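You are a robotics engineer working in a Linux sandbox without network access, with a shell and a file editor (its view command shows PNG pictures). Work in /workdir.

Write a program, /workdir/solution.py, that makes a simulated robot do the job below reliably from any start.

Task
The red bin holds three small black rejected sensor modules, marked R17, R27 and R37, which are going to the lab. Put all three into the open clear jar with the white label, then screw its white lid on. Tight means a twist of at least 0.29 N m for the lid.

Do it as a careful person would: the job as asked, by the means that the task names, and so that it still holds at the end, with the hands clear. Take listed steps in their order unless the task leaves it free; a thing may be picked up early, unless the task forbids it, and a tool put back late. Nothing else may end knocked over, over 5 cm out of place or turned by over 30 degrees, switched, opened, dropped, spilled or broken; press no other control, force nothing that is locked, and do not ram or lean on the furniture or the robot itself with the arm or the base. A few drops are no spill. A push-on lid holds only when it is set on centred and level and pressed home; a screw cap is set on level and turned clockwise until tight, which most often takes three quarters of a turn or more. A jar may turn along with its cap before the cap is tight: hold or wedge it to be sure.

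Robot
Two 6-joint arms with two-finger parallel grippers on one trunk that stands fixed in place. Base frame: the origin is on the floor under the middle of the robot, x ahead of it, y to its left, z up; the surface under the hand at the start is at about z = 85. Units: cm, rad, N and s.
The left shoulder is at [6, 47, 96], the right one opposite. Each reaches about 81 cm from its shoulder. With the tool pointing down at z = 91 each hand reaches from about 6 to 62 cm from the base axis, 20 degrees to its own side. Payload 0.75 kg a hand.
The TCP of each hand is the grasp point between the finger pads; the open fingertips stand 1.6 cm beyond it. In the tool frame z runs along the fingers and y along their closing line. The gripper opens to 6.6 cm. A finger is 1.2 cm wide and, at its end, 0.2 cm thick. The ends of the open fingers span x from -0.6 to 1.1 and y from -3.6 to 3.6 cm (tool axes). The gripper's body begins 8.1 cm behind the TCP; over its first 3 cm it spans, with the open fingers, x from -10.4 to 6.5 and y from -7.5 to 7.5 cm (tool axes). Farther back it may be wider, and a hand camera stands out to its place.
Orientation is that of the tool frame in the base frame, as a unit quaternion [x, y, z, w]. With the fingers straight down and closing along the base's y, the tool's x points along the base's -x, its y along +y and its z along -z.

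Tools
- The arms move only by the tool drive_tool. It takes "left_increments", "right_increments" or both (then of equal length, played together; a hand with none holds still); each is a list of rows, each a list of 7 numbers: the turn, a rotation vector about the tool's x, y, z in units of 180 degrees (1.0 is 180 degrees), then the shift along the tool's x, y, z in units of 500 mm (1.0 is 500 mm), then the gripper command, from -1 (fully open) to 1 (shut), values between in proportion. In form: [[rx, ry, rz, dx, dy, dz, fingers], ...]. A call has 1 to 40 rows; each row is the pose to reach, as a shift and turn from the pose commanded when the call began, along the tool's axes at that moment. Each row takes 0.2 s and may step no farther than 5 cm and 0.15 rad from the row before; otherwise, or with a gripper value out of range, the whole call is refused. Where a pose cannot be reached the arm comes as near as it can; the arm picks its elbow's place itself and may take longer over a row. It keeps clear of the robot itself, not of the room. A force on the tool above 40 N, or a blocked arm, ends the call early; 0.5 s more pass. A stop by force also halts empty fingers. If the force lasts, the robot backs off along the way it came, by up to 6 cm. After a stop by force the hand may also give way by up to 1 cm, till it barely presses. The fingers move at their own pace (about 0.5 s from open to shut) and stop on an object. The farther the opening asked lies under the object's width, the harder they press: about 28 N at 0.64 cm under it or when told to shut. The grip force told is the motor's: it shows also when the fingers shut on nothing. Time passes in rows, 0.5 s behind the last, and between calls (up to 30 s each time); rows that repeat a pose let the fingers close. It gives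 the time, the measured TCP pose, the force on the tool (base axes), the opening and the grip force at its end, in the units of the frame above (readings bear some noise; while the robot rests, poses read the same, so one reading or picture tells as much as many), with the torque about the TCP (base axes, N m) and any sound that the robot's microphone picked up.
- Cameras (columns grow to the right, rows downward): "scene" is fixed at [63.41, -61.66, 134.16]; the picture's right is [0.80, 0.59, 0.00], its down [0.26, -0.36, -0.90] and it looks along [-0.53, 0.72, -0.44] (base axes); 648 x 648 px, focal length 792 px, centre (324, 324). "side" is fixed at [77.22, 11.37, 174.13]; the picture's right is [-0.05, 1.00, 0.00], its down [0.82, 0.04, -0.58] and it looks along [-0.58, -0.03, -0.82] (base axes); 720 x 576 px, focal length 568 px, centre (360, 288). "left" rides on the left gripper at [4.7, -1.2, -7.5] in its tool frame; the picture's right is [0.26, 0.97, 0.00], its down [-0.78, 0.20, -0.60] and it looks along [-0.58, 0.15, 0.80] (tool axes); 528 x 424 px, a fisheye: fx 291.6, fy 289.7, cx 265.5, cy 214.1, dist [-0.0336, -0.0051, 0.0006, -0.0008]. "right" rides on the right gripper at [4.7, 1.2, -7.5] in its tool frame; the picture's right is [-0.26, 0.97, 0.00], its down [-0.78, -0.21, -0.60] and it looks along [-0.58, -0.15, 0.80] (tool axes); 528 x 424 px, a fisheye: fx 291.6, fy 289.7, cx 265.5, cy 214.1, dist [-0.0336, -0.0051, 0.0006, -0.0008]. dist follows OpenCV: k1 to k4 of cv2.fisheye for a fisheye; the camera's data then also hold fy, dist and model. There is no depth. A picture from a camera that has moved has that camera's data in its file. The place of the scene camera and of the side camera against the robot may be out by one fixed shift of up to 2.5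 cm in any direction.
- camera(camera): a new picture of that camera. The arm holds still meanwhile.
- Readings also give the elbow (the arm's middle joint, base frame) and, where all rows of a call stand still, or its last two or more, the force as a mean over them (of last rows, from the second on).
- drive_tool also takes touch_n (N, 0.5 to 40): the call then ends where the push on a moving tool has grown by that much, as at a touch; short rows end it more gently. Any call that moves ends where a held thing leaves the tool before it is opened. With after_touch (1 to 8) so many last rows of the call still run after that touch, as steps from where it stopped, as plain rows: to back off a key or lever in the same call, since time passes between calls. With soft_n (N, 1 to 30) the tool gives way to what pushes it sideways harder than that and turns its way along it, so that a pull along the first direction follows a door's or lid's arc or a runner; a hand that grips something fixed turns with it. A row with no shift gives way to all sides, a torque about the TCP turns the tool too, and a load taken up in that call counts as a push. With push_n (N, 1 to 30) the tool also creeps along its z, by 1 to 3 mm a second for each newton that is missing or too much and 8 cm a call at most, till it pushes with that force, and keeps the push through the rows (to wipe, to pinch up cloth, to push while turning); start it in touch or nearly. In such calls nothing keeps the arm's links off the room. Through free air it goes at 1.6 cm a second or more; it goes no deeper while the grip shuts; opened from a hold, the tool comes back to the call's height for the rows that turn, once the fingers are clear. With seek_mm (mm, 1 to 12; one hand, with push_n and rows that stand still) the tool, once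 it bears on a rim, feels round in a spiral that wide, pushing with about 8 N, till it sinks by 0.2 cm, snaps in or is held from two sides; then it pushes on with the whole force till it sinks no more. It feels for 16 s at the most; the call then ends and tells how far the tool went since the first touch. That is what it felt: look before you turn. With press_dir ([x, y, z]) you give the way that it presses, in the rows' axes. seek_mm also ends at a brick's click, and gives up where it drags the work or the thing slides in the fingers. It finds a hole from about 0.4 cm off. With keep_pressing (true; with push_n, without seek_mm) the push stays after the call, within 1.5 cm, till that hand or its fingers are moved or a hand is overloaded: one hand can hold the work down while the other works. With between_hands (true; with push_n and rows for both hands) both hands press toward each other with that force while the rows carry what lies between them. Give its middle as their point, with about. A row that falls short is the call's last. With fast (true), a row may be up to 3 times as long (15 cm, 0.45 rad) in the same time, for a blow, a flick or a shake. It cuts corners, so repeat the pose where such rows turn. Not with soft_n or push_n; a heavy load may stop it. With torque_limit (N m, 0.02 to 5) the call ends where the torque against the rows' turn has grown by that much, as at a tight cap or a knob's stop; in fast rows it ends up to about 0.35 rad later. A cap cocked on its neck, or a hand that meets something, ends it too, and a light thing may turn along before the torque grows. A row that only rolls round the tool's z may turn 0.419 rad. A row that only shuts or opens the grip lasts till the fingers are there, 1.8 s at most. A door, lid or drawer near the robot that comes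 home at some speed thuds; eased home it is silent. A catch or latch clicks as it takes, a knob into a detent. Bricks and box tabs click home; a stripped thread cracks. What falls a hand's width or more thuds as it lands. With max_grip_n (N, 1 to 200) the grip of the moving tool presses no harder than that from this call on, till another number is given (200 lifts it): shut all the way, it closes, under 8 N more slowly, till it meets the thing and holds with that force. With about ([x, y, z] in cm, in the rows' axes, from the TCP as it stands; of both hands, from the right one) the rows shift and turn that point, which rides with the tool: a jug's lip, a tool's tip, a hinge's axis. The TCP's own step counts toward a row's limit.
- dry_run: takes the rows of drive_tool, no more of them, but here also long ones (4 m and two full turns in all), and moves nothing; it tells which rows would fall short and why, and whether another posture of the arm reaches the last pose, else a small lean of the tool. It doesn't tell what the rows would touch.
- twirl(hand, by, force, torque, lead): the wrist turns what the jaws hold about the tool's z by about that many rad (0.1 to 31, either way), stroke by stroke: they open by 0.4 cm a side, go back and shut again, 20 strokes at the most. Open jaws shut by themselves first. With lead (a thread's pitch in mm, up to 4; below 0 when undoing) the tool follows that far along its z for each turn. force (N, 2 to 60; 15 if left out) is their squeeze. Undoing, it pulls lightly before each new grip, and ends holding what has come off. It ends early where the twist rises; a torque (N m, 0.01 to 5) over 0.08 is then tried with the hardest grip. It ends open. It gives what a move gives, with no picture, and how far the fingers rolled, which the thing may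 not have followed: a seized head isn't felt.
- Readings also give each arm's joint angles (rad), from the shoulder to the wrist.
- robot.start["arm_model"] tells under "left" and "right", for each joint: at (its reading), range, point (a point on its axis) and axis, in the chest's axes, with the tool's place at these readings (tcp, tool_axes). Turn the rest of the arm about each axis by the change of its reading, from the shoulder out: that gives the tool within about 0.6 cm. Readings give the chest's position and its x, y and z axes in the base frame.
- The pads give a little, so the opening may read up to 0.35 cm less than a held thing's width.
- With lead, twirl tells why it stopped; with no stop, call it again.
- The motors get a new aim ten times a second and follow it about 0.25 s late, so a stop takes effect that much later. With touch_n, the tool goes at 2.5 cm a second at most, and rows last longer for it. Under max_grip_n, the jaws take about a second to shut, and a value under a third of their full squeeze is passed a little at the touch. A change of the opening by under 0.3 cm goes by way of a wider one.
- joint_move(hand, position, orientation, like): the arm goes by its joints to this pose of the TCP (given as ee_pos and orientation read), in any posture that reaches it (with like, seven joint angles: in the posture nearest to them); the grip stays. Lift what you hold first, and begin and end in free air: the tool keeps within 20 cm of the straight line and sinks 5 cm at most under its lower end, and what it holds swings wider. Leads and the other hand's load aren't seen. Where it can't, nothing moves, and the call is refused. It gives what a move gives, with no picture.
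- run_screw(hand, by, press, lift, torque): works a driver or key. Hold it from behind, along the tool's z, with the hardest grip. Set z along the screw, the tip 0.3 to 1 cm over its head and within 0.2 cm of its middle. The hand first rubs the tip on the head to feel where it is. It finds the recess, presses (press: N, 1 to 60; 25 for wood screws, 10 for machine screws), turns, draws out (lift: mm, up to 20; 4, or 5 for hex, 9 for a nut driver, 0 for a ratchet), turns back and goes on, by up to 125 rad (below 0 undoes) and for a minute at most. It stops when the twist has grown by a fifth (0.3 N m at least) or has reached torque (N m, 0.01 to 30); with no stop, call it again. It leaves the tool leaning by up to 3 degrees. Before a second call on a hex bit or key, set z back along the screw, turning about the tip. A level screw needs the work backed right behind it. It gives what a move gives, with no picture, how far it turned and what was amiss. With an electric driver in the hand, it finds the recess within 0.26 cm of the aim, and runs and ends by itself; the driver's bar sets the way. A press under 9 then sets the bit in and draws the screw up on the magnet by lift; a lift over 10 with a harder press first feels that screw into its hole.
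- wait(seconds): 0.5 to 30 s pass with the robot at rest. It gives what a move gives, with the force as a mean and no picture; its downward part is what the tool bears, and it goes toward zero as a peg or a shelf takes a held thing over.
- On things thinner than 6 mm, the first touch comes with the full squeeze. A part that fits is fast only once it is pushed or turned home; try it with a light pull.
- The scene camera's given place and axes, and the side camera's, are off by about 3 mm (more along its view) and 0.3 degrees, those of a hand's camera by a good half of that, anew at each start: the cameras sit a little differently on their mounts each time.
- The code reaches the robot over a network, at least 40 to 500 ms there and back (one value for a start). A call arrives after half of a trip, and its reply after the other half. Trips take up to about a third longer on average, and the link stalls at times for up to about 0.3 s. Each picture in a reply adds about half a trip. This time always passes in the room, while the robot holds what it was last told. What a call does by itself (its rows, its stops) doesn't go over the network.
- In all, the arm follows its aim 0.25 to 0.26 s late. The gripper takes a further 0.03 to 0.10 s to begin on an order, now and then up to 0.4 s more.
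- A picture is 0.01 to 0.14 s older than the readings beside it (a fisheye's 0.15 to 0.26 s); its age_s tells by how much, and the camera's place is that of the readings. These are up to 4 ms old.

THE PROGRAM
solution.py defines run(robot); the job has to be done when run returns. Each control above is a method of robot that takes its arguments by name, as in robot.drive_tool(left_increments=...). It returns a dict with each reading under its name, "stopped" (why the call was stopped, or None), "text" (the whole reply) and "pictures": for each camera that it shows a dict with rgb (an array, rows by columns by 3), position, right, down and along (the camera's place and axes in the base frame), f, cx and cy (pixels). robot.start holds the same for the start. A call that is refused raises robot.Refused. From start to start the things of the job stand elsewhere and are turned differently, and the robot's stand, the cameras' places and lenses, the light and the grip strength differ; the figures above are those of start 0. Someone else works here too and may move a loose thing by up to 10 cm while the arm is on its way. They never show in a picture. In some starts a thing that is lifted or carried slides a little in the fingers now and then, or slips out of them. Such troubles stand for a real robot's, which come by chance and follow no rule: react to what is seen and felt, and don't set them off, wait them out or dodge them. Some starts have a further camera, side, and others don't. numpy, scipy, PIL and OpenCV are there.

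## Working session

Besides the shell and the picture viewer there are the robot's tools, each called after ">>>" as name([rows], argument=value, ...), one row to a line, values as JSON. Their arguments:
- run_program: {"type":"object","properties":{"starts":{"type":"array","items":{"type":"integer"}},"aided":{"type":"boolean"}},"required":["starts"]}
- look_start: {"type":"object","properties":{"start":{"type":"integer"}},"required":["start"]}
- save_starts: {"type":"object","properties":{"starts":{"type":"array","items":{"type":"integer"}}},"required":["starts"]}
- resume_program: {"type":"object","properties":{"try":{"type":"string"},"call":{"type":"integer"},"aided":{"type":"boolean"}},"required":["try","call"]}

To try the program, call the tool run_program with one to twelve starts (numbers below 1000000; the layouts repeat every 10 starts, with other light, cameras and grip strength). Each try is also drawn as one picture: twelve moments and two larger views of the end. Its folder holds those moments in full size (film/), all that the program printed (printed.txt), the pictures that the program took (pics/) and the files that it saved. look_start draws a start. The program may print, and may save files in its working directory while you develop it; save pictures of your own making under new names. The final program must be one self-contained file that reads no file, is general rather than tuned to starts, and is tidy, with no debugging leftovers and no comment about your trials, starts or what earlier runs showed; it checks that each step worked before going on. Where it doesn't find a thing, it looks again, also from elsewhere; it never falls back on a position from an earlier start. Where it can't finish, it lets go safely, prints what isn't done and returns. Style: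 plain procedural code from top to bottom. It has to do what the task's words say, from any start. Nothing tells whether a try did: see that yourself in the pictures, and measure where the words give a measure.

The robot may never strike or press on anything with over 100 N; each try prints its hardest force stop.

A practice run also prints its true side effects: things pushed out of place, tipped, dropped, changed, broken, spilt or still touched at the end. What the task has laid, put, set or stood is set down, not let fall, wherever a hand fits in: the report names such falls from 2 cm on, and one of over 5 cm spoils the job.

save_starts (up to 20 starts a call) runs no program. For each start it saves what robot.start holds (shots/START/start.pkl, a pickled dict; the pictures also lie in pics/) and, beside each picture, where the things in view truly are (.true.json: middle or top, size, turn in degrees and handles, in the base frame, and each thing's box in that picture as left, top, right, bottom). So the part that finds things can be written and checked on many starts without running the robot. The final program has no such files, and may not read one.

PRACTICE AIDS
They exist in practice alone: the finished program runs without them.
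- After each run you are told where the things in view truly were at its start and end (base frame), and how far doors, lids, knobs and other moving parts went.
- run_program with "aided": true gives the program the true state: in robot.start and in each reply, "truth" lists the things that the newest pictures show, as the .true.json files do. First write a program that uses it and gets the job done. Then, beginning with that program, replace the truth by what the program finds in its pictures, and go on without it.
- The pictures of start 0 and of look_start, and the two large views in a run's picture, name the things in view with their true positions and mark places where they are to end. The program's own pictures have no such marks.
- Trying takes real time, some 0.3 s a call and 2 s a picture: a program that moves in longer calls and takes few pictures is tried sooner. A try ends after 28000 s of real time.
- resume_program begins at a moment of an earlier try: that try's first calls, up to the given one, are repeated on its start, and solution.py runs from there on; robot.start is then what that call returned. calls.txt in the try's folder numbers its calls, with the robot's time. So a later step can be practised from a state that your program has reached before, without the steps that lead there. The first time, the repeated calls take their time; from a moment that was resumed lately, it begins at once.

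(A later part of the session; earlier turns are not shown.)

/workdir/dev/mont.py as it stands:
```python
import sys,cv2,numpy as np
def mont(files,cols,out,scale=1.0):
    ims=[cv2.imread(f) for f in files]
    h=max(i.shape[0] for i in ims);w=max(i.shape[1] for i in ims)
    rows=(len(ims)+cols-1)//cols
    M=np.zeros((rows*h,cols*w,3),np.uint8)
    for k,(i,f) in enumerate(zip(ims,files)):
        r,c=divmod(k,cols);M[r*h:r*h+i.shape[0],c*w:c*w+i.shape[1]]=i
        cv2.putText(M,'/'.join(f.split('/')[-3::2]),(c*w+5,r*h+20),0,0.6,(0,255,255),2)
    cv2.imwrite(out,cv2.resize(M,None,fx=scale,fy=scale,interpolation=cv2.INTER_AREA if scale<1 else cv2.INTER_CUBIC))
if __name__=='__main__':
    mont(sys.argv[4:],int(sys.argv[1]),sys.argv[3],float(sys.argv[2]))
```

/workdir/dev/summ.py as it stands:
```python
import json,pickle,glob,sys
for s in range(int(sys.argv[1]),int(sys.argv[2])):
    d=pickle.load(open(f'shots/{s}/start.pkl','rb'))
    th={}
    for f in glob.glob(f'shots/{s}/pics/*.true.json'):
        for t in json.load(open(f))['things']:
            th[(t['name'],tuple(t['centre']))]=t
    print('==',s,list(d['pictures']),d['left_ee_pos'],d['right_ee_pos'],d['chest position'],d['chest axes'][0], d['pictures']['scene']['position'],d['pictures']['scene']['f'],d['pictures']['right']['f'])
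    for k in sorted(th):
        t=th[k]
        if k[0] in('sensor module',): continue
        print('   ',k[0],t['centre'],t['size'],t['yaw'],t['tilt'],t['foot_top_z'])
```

View /workdir/dev/m1.png

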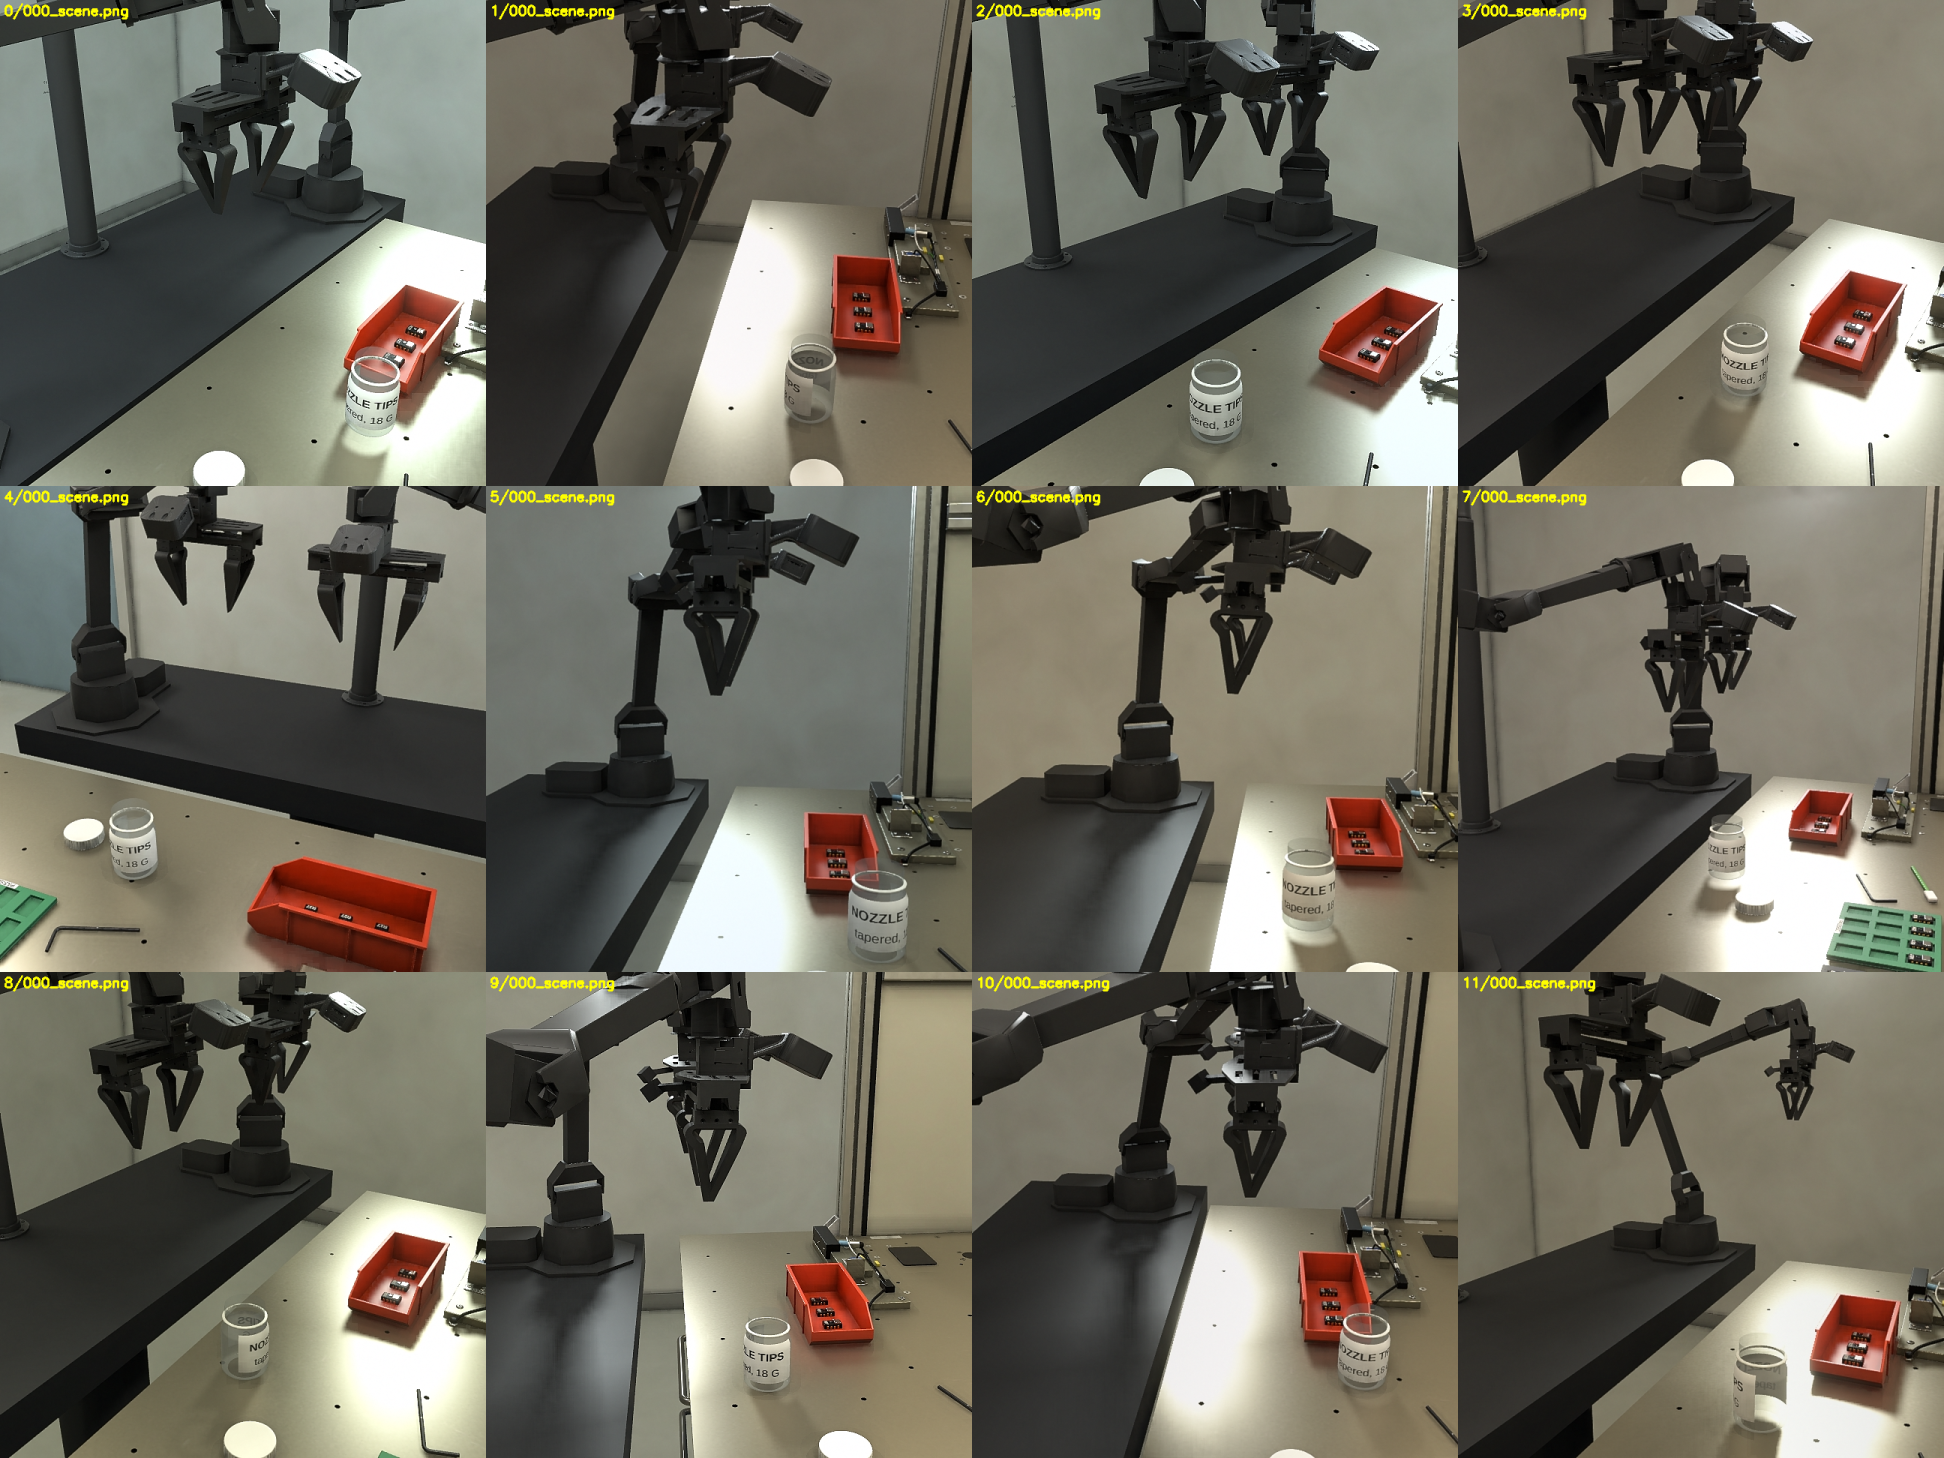

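View /workdir/dev/m2.png

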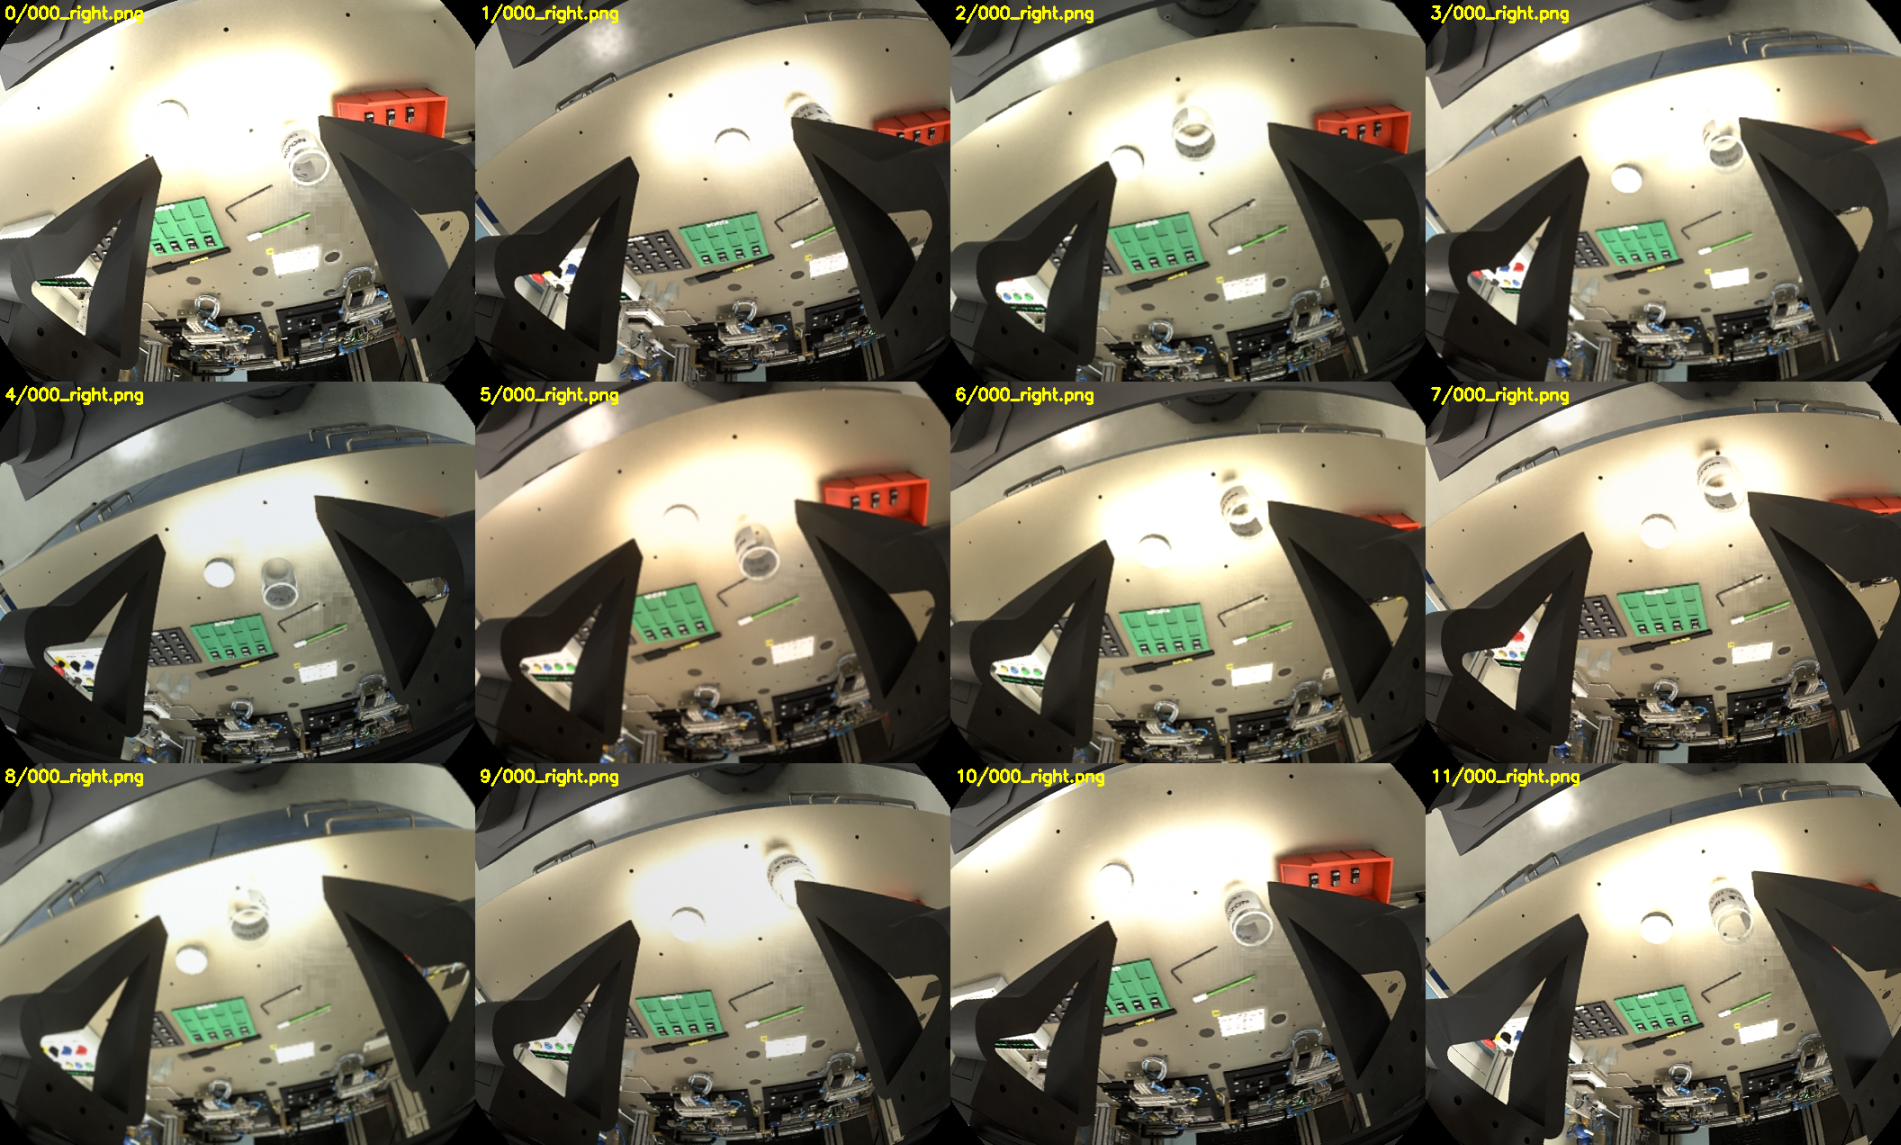

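View /workdir/dev/m3.png

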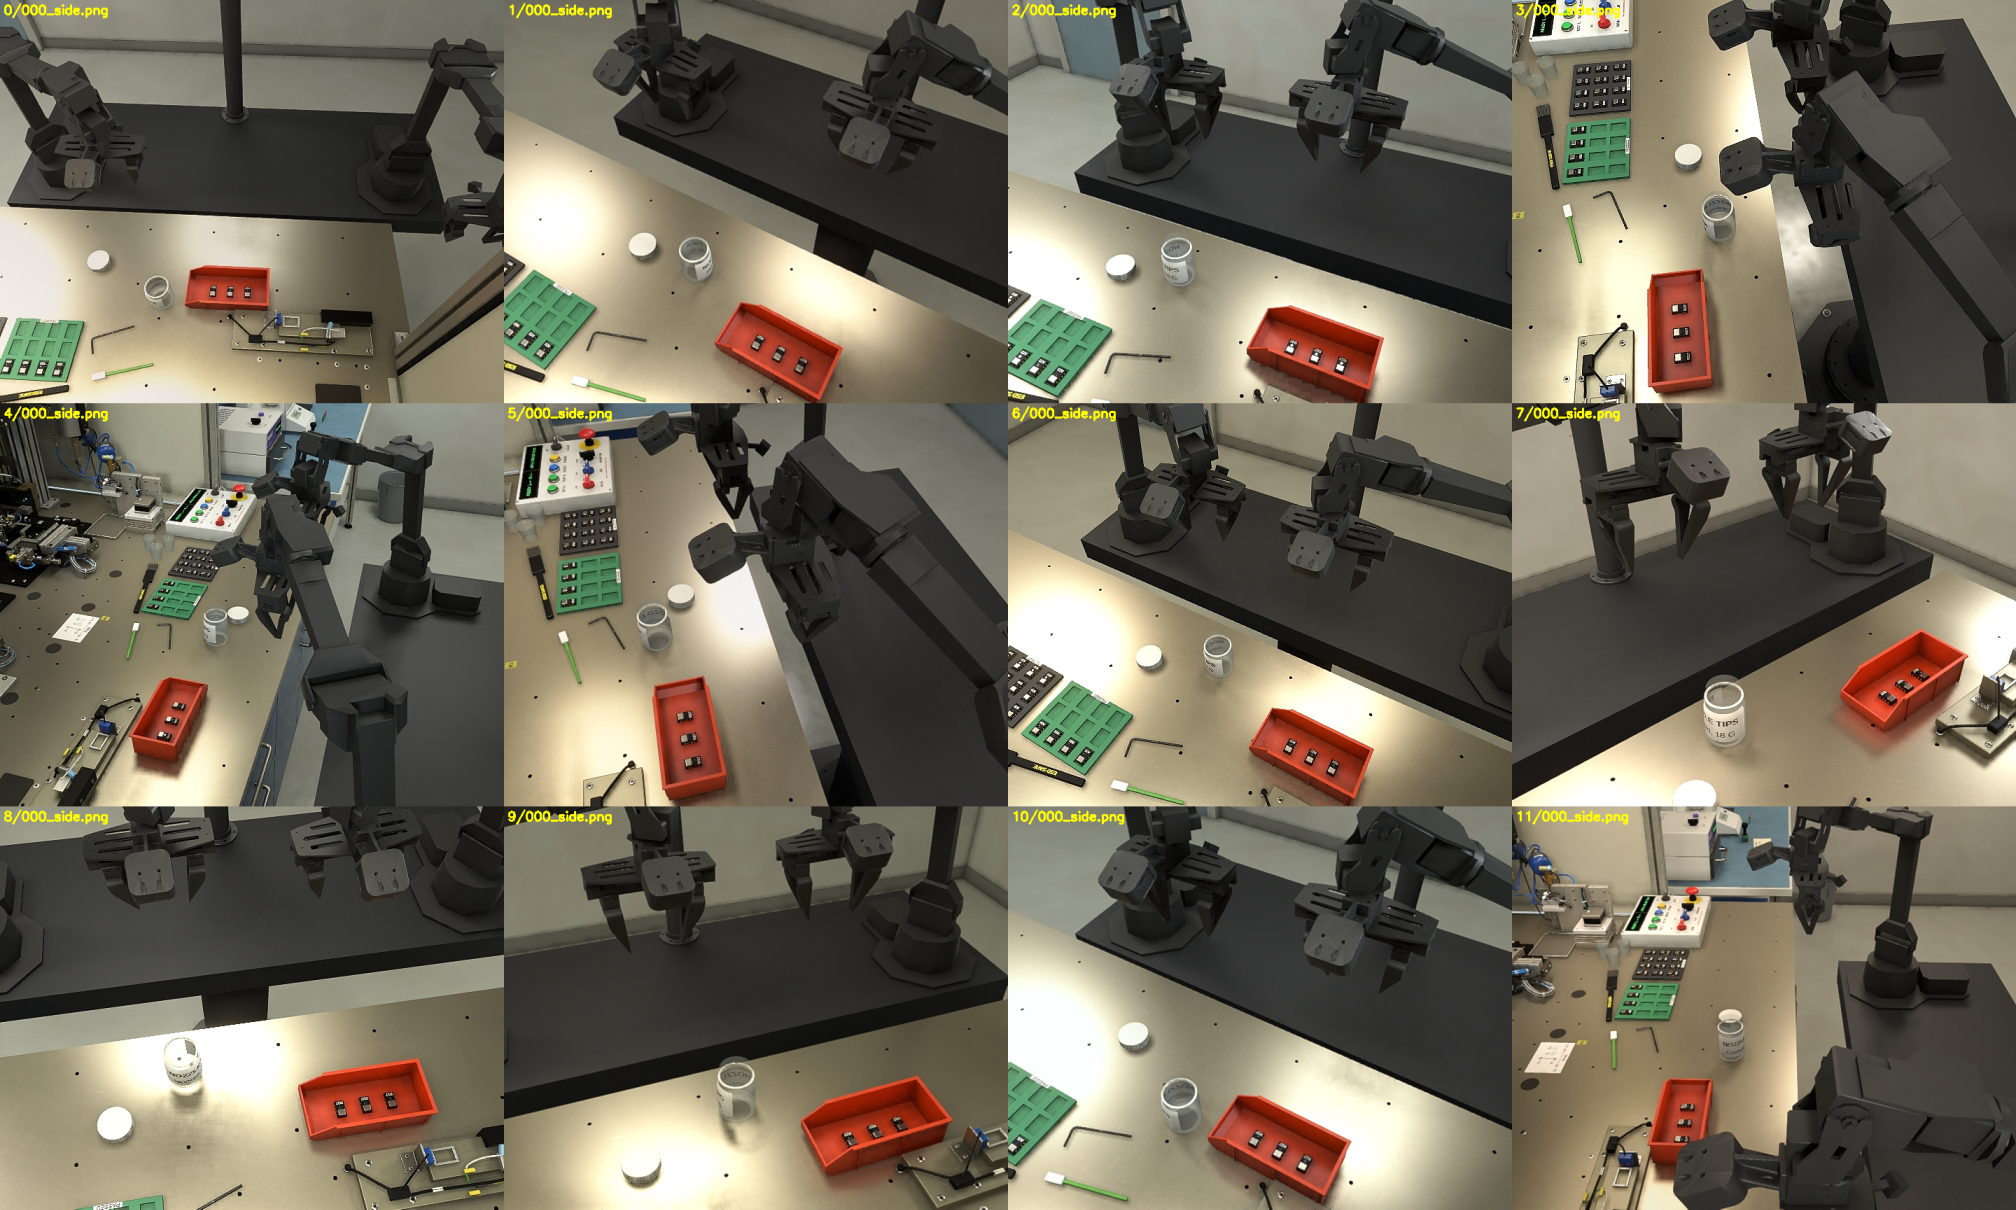

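```bash
cd /workdir; cat > dev/crop.py <<'E'
import cv2,json,numpy as np
tiles=[]
def crop(s,cam,name,half,Z=400):
    im=cv2.imread(f'shots/{s}/pics/000_{cam}.png')
    t=[t for t in json.load(open(f'shots/{s}/pics/000_{cam}.true.json'))['things'] if t['name']==name and 'box' in t][0]
    b=t['box'];cx,cy=(b[0]+b[2])//2,(b[1]+b[3])//2
    im=cv2.copyMakeBorder(im,200,200,200,200,0)
    return cv2.resize(im[cy+200-half:cy+200+half,cx+200-half:cx+200+half],(Z,Z),interpolation=cv2.INTER_CUBIC)
r1=np.hstack([crop(s,'scene','nozzle tip jar',70,480) for s in (5,6,8,1)])
r2=np.hstack([crop(s,'scene','red reject bin',85,480) for s in (0,2,4,8)])
r3=np.hstack([crop(4,'scene','lid',45,480),crop(7,'scene','lid',45,480),crop(7,'side','nozzle tip jar',60,480),crop(8,'side','red reject bin',70,480)])
cv2.imwrite('dev/m1.png',np.vstack([r1,r2,r3]))
E
python dev/crop.py; python dev/summ.py 10 20 | grep ==
```

```text
== 10 ['scene', 'right', 'left', 'side'] [28.45, 5.94, 112.38] [30.48, -18.06, 112.49] [-0.01, 0.01, 96.0] [1.0, 0.0, 0.0] [ 31.22 -76.52 131.29] 835.3 291.6
== 11 ['scene', 'right', 'left', 'side'] [30.04, 47.02, 115.75] [28.51, -21.1, 114.94] [0.01, -0.01, 96.02] [1.0, 0.0, 0.0] [ 59.81 -70.75 118.01] 757.9 291.6
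== 12 ['scene', 'right', 'left', 'side'] [28.61, 5.02, 112.33] [28.78, -20.71, 114.96] [-0.0, 0.01, 96.0] [1.0, -0.0002, 0.0] [ 70.63 -63.22 130.06] 807.8 291.6
== 13 ['scene', 'right', 'left', 'side'] [27.91, 8.13, 112.3] [26.72, -11.22, 112.36] [-0.01, -0.0, 96.02] [1.0, 0.0, 0.0] [ 64.19 -68.29 128.74] 839.6 291.6
== 14 ['scene', 'right', 'left', 'side'] [27.19, 10.22, 112.4] [26.44, -11.9, 112.41] [0.01, -0.0, 96.01] [1.0, 0.0, 0.0] [ 56.48 -71.86 122.75] 826.7 291.6
== 15 ['scene', 'right', 'left', 'side'] [28.69, 4.77, 112.32] [30.32, -18.33, 115.13] [-0.0, -0.0, 96.0] [1.0, -0.0002, 0.0] [ 66.2  -61.87 132.16] 858.0 291.6
== 16 ['scene', 'right', 'left', 'side'] [25.8, 13.39, 115.56] [27.63, -8.87, 112.36] [0.01, 0.0, 96.0] [1.0, -0.0002, 0.0] [ 28.46 -73.3  128.03] 890.2 291.6
== 17 ['scene', 'right', 'left', 'side'] [26.51, 11.85, 112.39] [26.82, -11.14, 112.41] [-0.0, -0.0, 95.98] [1.0, -0.0002, 0.0] [ 57.53 -67.43 123.31] 867.7 291.6
== 18 ['scene', 'right', 'left', 'side'] [27.97, 7.86, 112.36] [30.79, -17.51, 112.48] [0.03, 0.0, 96.0] [1.0, -0.0002, 0.0] [ 76.06 -60.37 128.36] 791.9 291.6
== 19 ['scene', 'right', 'left', 'side'] [26.39, 12.14, 112.46] [27.46, -9.27, 112.41] [-0.02, -0.01, 96.02] [1.0, 0.0, 0.0] [ 81.54 -52.08 124.36] 778.0 291.6
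```

View /workdir/dev/m1.png

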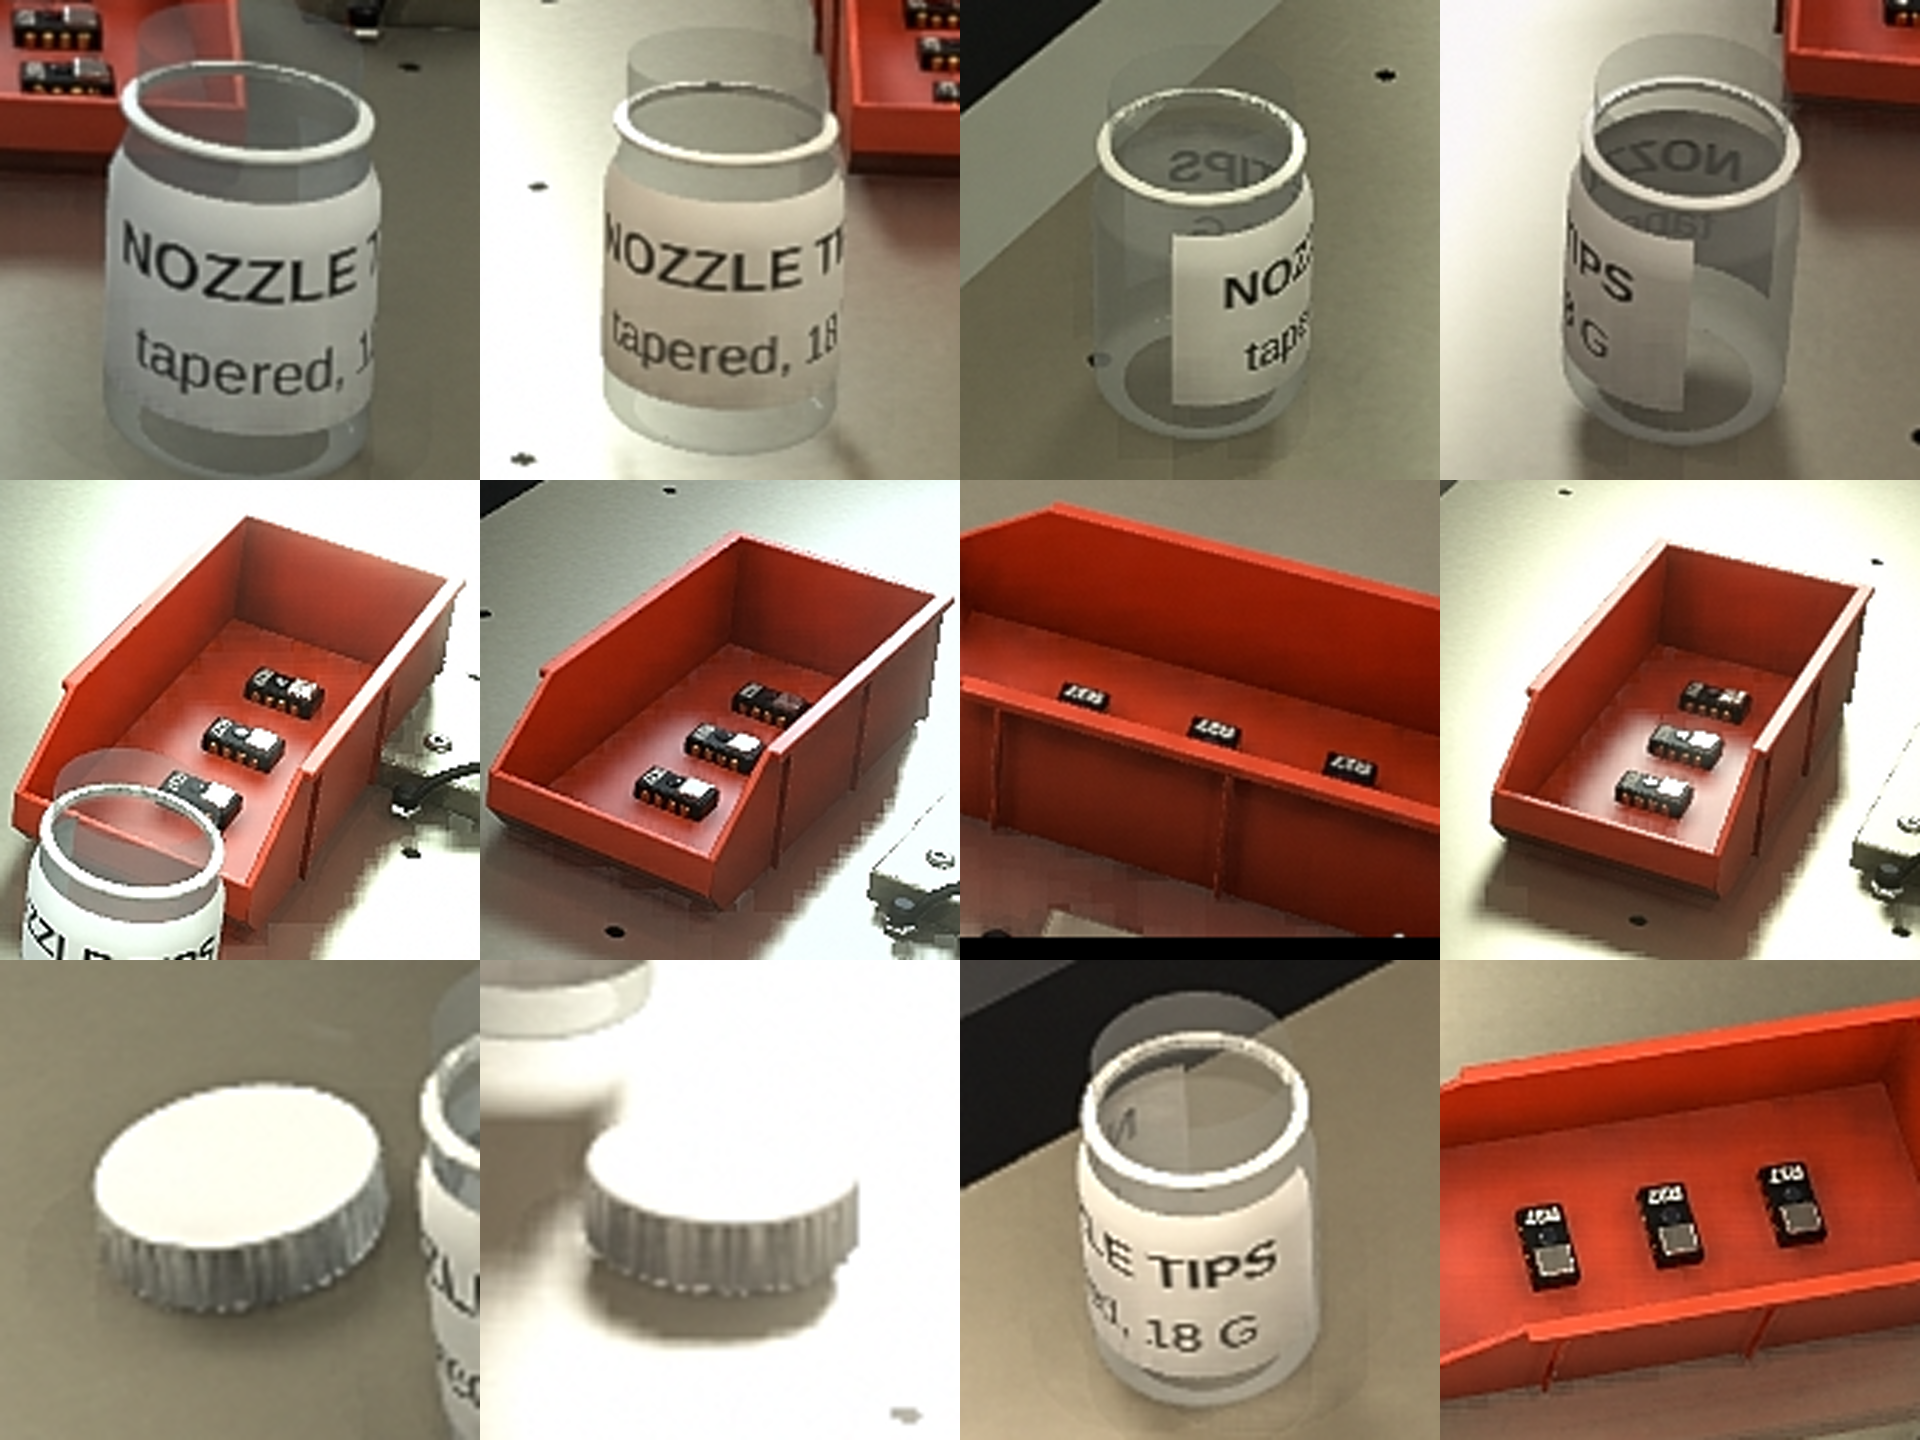

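```bash
cd /workdir; cat > dev/lib0.py <<'E'
import numpy as np, cv2, pickle, time
from scipy.spatial.transform import Rotation as Rot
LOG=[]
class S: pass
st=S()
def init(robot):
    st.robot=robot; st.last=robot.start; st.grip={'left':-1.0,'right':-1.0}; st.n=0
def pose(h,r=None):
    r=r or st.last
    return np.array(r[h+'_ee_pos'],float), Rot.from_quat(r[h+'_orientation']).as_matrix()
def ori(yaw,tilt=0.0,roll=0.0):
    """tool down, -x toward yaw; tilt leans the fingers out toward yaw"""
    D=np.diag([-1.,1,-1])
    return Rot.from_euler('z',yaw,degrees=True).as_matrix()@Rot.from_euler('y',-tilt,degrees=True).as_matrix()@D@Rot.from_euler('z',roll,degrees=True).as_matrix()
def rows_to(h,p,R,step=3.0,astep=0.12,g=None,hold=0):
    p0,R0=pose(h)
    d=R0.T@(np.array(p,float)-p0); w=Rot.from_matrix(R0.T@R).as_rotvec()
    n=int(max(1,np.ceil(np.linalg.norm(d)/step),np.ceil(np.linalg.norm(w)/astep)))
    g=st.grip[h] if g is None else g
    rows=[list(w/np.pi*k/n)+list(d/50*k/n)+[g] for k in range(1,n+1)]
    return rows+[rows[-1]]*hold
def drive(h,rows,**kw):
    r=st.robot.drive_tool(**{h+'_increments':[[float(v) for v in x] for x in rows]},**kw); st.last=r; st.grip[h]=rows[-1][6]
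    return r
def go(h,p,R,g=None,it=1,step=3.0,verbose=True,**kw):
    for i in range(it):
        r=drive(h,rows_to(h,p,R,step=step,g=g),**kw)
        q,Q=pose(h)
        if verbose: print(f'go {h} t={r["clock"]:.1f} err',np.round(q-p,2),'ang',np.round(np.degrees(Rot.from_matrix(Q@R.T).as_rotvec()),2),'F',r[h+'_wrist_force'],'w',r[h+'_gripper_width'],r['stopped'],list(r.get('pictures',{})))
        if r['stopped']: break
    return r
def gcmd(w): return float(np.clip(1-2*w/6.6,-1,1))
def pic(c,tag=''):
    r=st.robot.camera(camera=c)
    LOG.append(dict(tag=tag,cam=c,reply=r,last=st.last))
    return r['pictures'][c]
def dump(): pickle.dump(LOG,open('log.pkl','wb'))
def truth(r,name): return [t for t in r['truth'] if t['name']==name]
E
cat > dev/exp1.py <<'E'
def run(robot):
    init(robot)
    import os; print(os.getcwd(), os.listdir('.'))
    print(type(robot.start['truth']), str(robot.start['truth'])[:600])
    r=go('right',[35,-25,105],ori(20))
    print(r['text']); print([k for k in r])
    r=robot.camera(camera='right'); print(r['text'][:1500]); print([k for k in r])
    go('right',[35,-25,105],ori(20),it=3)
    pic('right');
    for p,R in [([40,-15,105],ori(40)),([40,-15,105],ori(40,0,60)),([40,-15,105],ori(40,0,-60)),([35,-29,95],ori(30)),([40,-15,108],ori(40,25)),([33,-10,108],ori(50,-15)),([30,-25,110],ori(0))]:
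        go('right',p,R,it=2); pic('right'); pic('scene')
    go('right',[25,-35,110],ori(0))
    for p,R in [([35,15,108],ori(-40)),([41,4,100],ori(0)),([41,4,100],ori(-45,20)),([35,-3,100],ori(-55,45))]:
        go('left',p,R,it=2); pic('left'); pic('scene')
    r=robot.dry_run(left_increments=rows_to('left',[43,-12,90],ori(-58,75)))
    print(r['text'])
    dump()
E
cat dev/lib0.py dev/exp1.py > solution.py
```

```text
(no output)
```

>>> run_program(starts=[0], aided=true)

```text
start 0: the program ran to its end; ended at 48 s after 52 calls; force stops 0; side effects: none; picture: runs/002_start0/film.png
truly, at the start (base frame, cm): rejected sensor module middle [41.1, 7.6, 85.7], turned -90.0 degrees; nozzle tip jar middle [43.5, -12.0, 89.4], turned -2.0 degrees; rejected sensor module middle [41.2, 3.6, 85.7], turned -90.0 degrees; rejected sensor module middle [41.3, -0.4, 85.7], turned -90.0 degrees; lid middle [35.0, -29.0, 85.7], turned -90.0 degrees; hex key middle [53.2, -21.0, 85.2], turned -70.0 degrees; red reject bin middle [41.2, 3.0, 87.5], turned -90.0 degrees; foam swab middle [59.5, -17.3, 85.4], turned -75.0 degrees; black shim plate middle [62.9, 27.2, 85.1], turned -90.0 degrees; green module tray middle [56.0, -36.0, 85.4], turned -90.0 degrees; sensor module middle [60.0, -30.6, 85.7], turned -90.0 degrees; sensor module middle [60.0, -34.2, 85.7], turned -90.0 degrees; sensor module middle [60.0, -37.8, 85.7], turned -90.0 degrees
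truly, at the end (base frame, cm): rejected sensor module middle [41.1, 7.6, 85.7], turned -90.0 degrees; nozzle tip jar middle [43.5, -12.0, 89.4], turned -2.0 degrees; rejected sensor module middle [41.2, 3.6, 85.7], turned -90.0 degrees; rejected sensor module middle [41.3, -0.4, 85.7], turned -90.0 degrees; red reject bin middle [41.2, 3.0, 87.5], turned -90.0 degrees; lid middle [35.0, -29.0, 85.7], turned -90.0 degrees; hex key middle [53.2, -21.0, 85.2], turned -70.0 degrees; top drawer middle [39.4, 9.6, 70.6], slid to 0.0 (shut 0.0, open 38.0); foam swab middle [59.5, -17.3, 85.4], turned -75.0 degrees; sensor module middle [52.0, -48.1, 85.7], turned -90.0 degrees; green module tray middle [56.0, -36.0, 85.4], turned -90.0 degrees; sensor module middle [60.0, -30.6, 85.7], turned -90.0 degrees; sensor module middle [52.0, -51.7, 85.7], turned -90.0 degrees; sensor module middle [56.0, -48.1, 85.7], turned -90.0 degrees; sensor module middle [52.0, -55.3, 85.7], turned -90.0 degrees; sensor module middle [60.0, -34.2, 85.7], turned -90.0 degrees
truly, parts that move: top drawer slides from 0 (shut) to 380 (open) mm: 0 at the start, 0 to 0 on the way, 0 at the end
5 -0.1  -0.09] ang [0.   0.   0.04] F [11.3, 7.9, 1.6] w 6.6 None []
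go right t=6.4 err [-0.46 -0.57  1.08] ang [ 0.65 -1.11 -0.38] F [-15.4, -15.3, -10.0] w 6.6 None []
go right t=7.3 err [0.04 0.11 0.03] ang [ 0.15 -0.07 -0.01] F [-15.5, -16.5, -9.8] w 6.6 None []
go right t=10.2 err [ 0.06  0.15 -0.09] ang [-0.19  0.27  1.  ] F [-3.1, -4.2, -0.4] w 6.6 None []
go right t=11.1 err [ 0.12  0.2  -0.3 ] ang [ 0.    0.   -0.15] F [9.3, 10.0, 8.6] w 6.6 None []
go right t=15.9 err [-0.02  0.04 -0.46] ang [-0.45  0.53 -0.67] F [-2.8, -2.5, -4.1] w 6.6 None []
go right t=16.7 err [ 0.    0.03 -0.45] ang [-0.45  0.53  0.39] F [8.3, 7.5, 1.7] w 6.6 None []
go right t=20.1 err [0.06 0.21 0.23] ang [ 0.61 -0.07  0.16] F [14.0, 9.5, 1.4] w 6.6 None []
go right t=21.0 err [-0.01 -0.03 -0.05] ang [ 0.42 -0.24 -0.2 ] F [14.4, 9.3, 1.5] w 6.6 None []
go right t=23.5 err [-0.35 -0.61  0.62] ang [-0.35 -0.3  -0.23] F [-10.7, -10.9, -7.6] w 6.6 None []
go right t=24.4 err [0.12 0.   0.07] ang [-0.05 -0.46 -0.16] F [-11.0, -12.3, -7.4] w 6.6 None []
go right t=27.1 err [0.3  0.1  0.06] ang [ 1.03 -1.09 -0.05] F [-17.3, -25.4, -14.8] w 6.6 None []
go right t=27.9 err [ 0.05  0.08 -0.14] ang [ 0.74 -0.2  -0.06] F [6.1, 7.2, 6.6] w 6.6 None []
go right t=30.7 err [ 0.08  0.61 -0.35] ang [-1.26  1.37  0.8 ] F [11.7, 10.4, 8.0] w 6.6 None []
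go right t=31.6 err [ 0.1  -0.21  0.06] ang [-0.11  0.   -0.34] F [11.0, 11.7, 8.9] w 6.6 None []
go right t=33.6 err [-0.06  0.09  0.15] ang [ 0.57 -0.8  -0.23] F [9.0, 6.7, 6.9] w 6.6 None []
go left t=36.4 err [0.05 0.29 0.06] ang [ 0.39 -0.26  0.74] F [-13.0, 14.9, -10.7] w 6.58 None []
go left t=37.3 err [-0.07 -0.12  0.06] ang [ 0.15  0.07 -0.24] F [-13.2, 15.1, -11.7] w 6.58 None []
go left t=39.9 err [ 0.15 -0.16 -0.03] ang [-0.23 -0.23 -0.46] F [-11.3, 15.1, -4.7] w 6.58 None []
go left t=40.8 err [ 0.06 -0.05 -0.03] ang [ 0.23  0.23 -0.11] F [-5.5, 8.2, 0.0] w 6.58 None []
go left t=43.5 err [-0.16 -0.23 -1.76] ang [1.61 1.19 0.44] F [15.8, -22.1, 3.8] w 6.58 None []
go left t=44.4 err [-0.01 -0.04  0.  ] ang [-0.15 -0.02 -0.28] F [16.6, -21.3, 4.7] w 6.58 None []
go left t=46.4 err [ 0.25  0.38 -0.04] ang [ 0.47 -0.35  0.38] F [10.7, -18.2, 0.5] w 6.58 None []
go left t=47.2 err [-0.07  0.16 -0.02] ang [ 0.03 -0.05  0.12] F [2.0, -5.0, -3.4] w 6.58 None []
left hand would fall short: row 4, 5, 6 (row 4: the arm can't take that pose from this posture; short by 2.3 cm and 0.087 rad; another posture of the arm reaches the last pose)
```

```bash
cd /workdir; ls runs/002_start0 runs/002_start0/*/ | head -80; head -c 4500 runs/002_start0/printed.txt; head -5 runs/002_start0/calls.txt | cut -c1-300
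```

```text
runs/002_start0:
calls.txt
film
film.png
log.pkl
pics
printed.txt
solution.py

runs/002_start0/film/:
00_0s.png
01_6s.png
02_11s.png
03_17s.png
04_17s.png
05_25s.png
06_28s.png
07_37s.png
08_38s.png
09_41s.png
10_48s.png
11_48s.png

runs/002_start0/pics/:
000_left.json
000_left.png
000_right.json
000_right.png
000_scene.json
000_scene.png
000_side.json
000_side.png
002_right.json
002_right.png
006_right.json
006_right.png
010_right.json
010_right.png
011_scene.json
011_scene.png
014_right.json
014_right.png
015_scene.json
015_scene.png
019_right.json
019_right.png
020_scene.json
020_scene.png
023_right.json
023_right.png
024_scene.json
024_scene.png
027_right.json
027_right.png
028_scene.json
028_scene.png
031_right.json
031_right.png
032_scene.json
032_scene.png
035_right.json
035_right.png
036_scene.json
036_scene.png
041_left.json
041_left.png
042_scene.json
042_scene.png
045_left.json
045_left.png
046_scene.json
046_scene.png
049_left.json
049_left.png
050_scene.json
050_scene.png
053_left.json
053_left.png
054_scene.json
054_scene.png
/workdir/runs/002_start0 ['.link', 'solution.py', 'printed.txt', 'pics']
<class 'list'> [{'name': 'rejected sensor module', 'centre': [41.1, 7.6, 85.7], 'size': [1.5, 2.6, 0.9], 'yaw': -90.0, 'tilt': 0, 'foot_top_z': [85.3, 86.2]}, {'name': 'nozzle tip jar', 'centre': [43.5, -12.0, 89.4], 'size': [5.6, 5.6, 8.8], 'yaw': -2.0, 'tilt': 0, 'foot_top_z': [85.0, 93.8]}, {'name': 'rejected sensor module', 'centre': [41.2, 3.6, 85.7], 'size': [1.5, 2.6, 0.9], 'yaw': -90.0, 'tilt': 0, 'foot_top_z': [85.3, 86.2]}, {'name': 'rejected sensor module', 'centre': [41.3, -0.4, 85.7], 'size': [1.5, 2.6, 0.9], 'yaw': -90.0, 'tilt': 0, 'foot_top_z': [85.3, 86.2]}, {'name': 'lid', 'centre': [35.0, 
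go right t=1.8 err [ 0.17  0.34 -0.32] ang [-0.61  0.82 -0.19] F [13.0, 10.3, 6.0] w 6.6 None []
clock: 1.8
left_ee_pos: [39.65, 47.1, 111.98]
left_orientation: [0.001, 1.0, 0.001, -0.004]
left_wrist_force: [4.2, 0.7, 4.0]
left_ft_torque: [-0.09, 0.31, -0.05]
left_gripper_width: 6.58
left_grip_force: 0.0
left_joint angles: [-0.002, -0.052, 0.0, 1.431, -0.002, 1.772, -0.003]
left_elbow: [10.36, 46.9, 126.48]
right_ee_pos: [35.17, -24.66, 104.68]
right_orientation: [-0.172, 0.985, -0.004, -0.008]
right_wrist_force: [13.0, 10.3, 6.0]
right_ft_torque: [-0.17, 0.23, -0.06]
right_gripper_width: 6.6
right_grip_force: 0.0
right_joint angles: [0.653, 0.04, 0.0, 1.567, 0.002, 1.553, 0.307]
right_elbow: [11.83, -42.89, 125.62]
right joints allow a turn about the tool's z of: [2.618, -3.316]
chest position: [-0.01, -0.03, 96.0]
chest axes: [[1.0, 0.0, 0.0], [0.0, 1.0, 0.0], [0.0, 0.0, 1.0]]
['stopped', 'text', 'clock', 'left_ee_pos', 'left_orientation', 'left_wrist_force', 'left_ft_torque', 'left_gripper_width', 'left_grip_force', 'left_joint angles', 'left_elbow', 'right_ee_pos', 'right_orientation', 'right_wrist_force', 'right_ft_torque', 'right_gripper_width', 'right_grip_force', 'right_joint angles', 'right_elbow', "right joints allow a turn about the tool's z of", 'chest position', 'chest axes', 'truth', 'pictures']
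taken
['stopped', 'text', 'taken', 'truth', 'pictures']
go right t=3.0 err [ 0.01  0.04 -0.09] ang [-0.02  0.11  0.04] F [14.6, 11.0, 6.5] w 6.6 None []
go right t=3.8 err [ 0.07 -0.08 -0.11] ang [0.   0.   0.04] F [12.3, 9.6, 4.1] w 6.6 None []
go right t=4.7 err [ 0.05 -0.1  -0.09] ang [0.   0.   0.04] F [11.3, 7.9, 1.6] w 6.6 None []
go right t=6.4 err [-0.46 -0.57  1.08] ang [ 0.65 -1.11 -0.38] F [-15.4, -15.3, -10.0] w 6.6 None []
go right t=7.3 err [0.04 0.11 0.03] ang [ 0.15 -0.07 -0.01] F [-15.5, -16.5, -9.8] w 6.6 None []
go right t=10.2 err [ 0.06  0.15 -0.09] ang [-0.19  0.27  1.  ] F [-3.1, -4.2, -0.4] w 6.6 None []
go right t=11.1 err [ 0.12  0.2  -0.3 ] ang [ 0.    0.   -0.15] F [9.3, 10.0, 8.6] w 6.6 None []
go right t=15.9 err [-0.02  0.04 -0.46] ang [-0.45  0.53 -0.67] F [-2.8, -2.5, -4.1] w 6.6 None []
go right t=16.7 err [ 0.    0.03 -0.45] ang [-0.45  0.53  0.39] F [8.3, 7.5, 1.7] w 6.6 None []
go right t=20.1 err [0.06 0.21 0.23] ang [ 0.61 -0.07  0.16] F [14.0, 9.5, 1.4] w 6.6 None []
go right t=21.0 err [-0.01 -0.03 -0.05] ang [ 0.42 -0.24 -0.2 ] F [14.4, 9.3, 1.5] w 6.6 None []
go right t=23.5 err [-0.35 -0.61  0.62] ang [-0.35 -0.3  -0.23] F [-10.7, -10.9, -7.6] w 6.6 None []
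go right t=24.4 err [0.12 0.   0.07] ang [-0.05 -0.46 -0.16] F [-11.0, -12.3, -7.4] w 6.6 None []
go right t=27.1 err [0.3  0.1  0.06] ang [ 1.03 -1.09 -0.05] F [-17.3, -25.4, -14.8] w 6.6 None []
go right t=27.9 err [ 0.05  0.08 -0.14] ang [ 0.74 -0.2  -0.06] F [6.1, 7.2, 6.6] w 6.6 None []
go right t=30.7 err [ 0.08  0.61 -0.35] ang [-1.26  1.37  0.8 ] F [11.7, 10.4, 8.0] w 6.6 None []
go right t=31.6 err [ 0.1  -0.21  0.06] ang [-0.11  0.   -0.34] F [11.0, 11.7, 8.9] w 6.6 None []
go right t=33.6 err [-0.06  0.09  0.15] ang [ 0.57 -0.8  -0.23] F [9.0, 6.7, 6.9] w 6.6 None []
go left t=36.4 err [0.05 0.29 0.06] ang [ 0.39 -0.26  0.74] F [-13.0, 14.9, -10.7] w 6.58 None []
go left t=37.3 err [-0.07 -0.12  0.06] ang [ 0.15  0.07 -0.24] F [-13.2, 15.1, -11.7] w 6.58 None []
go left t=39.9 err [ 0.15 -0.16 -0.03] ang [-0.23 -0.23 -0.46] F [-11.3, 15.1, -4.7] w 6.58 None []
go left t=40.8 err [ 0.06 -0.05 -0.03] ang [ 0.23  0.23 -0.11] F [-5.5, 8.2, 0.0] w 6.58 None []
go left t=43.5 err [-0.16 -0.23 -1.76] ang [1.61 1.19 0.44] F [15.8, -22.1, 3.8] w 6.58 None []
go left t=44.4 err [-0.01 -0.04  0.  ] ang [-0.15 -0.02 -0.28] F [16.6, -21.3, 4.7] w 6.58 None []
go left t=46.4 err [ 0.25  0.38 -0.04] ang [ 0.47 -0.35  0.38] F [10.7, -18.2, 0.5] 1 1.8 s drive_tool
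2 2.0 s camera
3 3.0 s drive_tool
4 3.8 s drive_tool
5 4.7 s drive_tool
```

```bash
cd /workdir; P=runs/002_start0/pics; python dev/mont.py 4 0.95 dev/m1.png $P/{006,010,014,019,023,027,031,035}_right.png $P/{041,045,049,053}_left.png;  python dev/mont.py 3 1 dev/m2.png $P/{011,015,020,046,050,054}_scene.png
```

```text
(no output)
```

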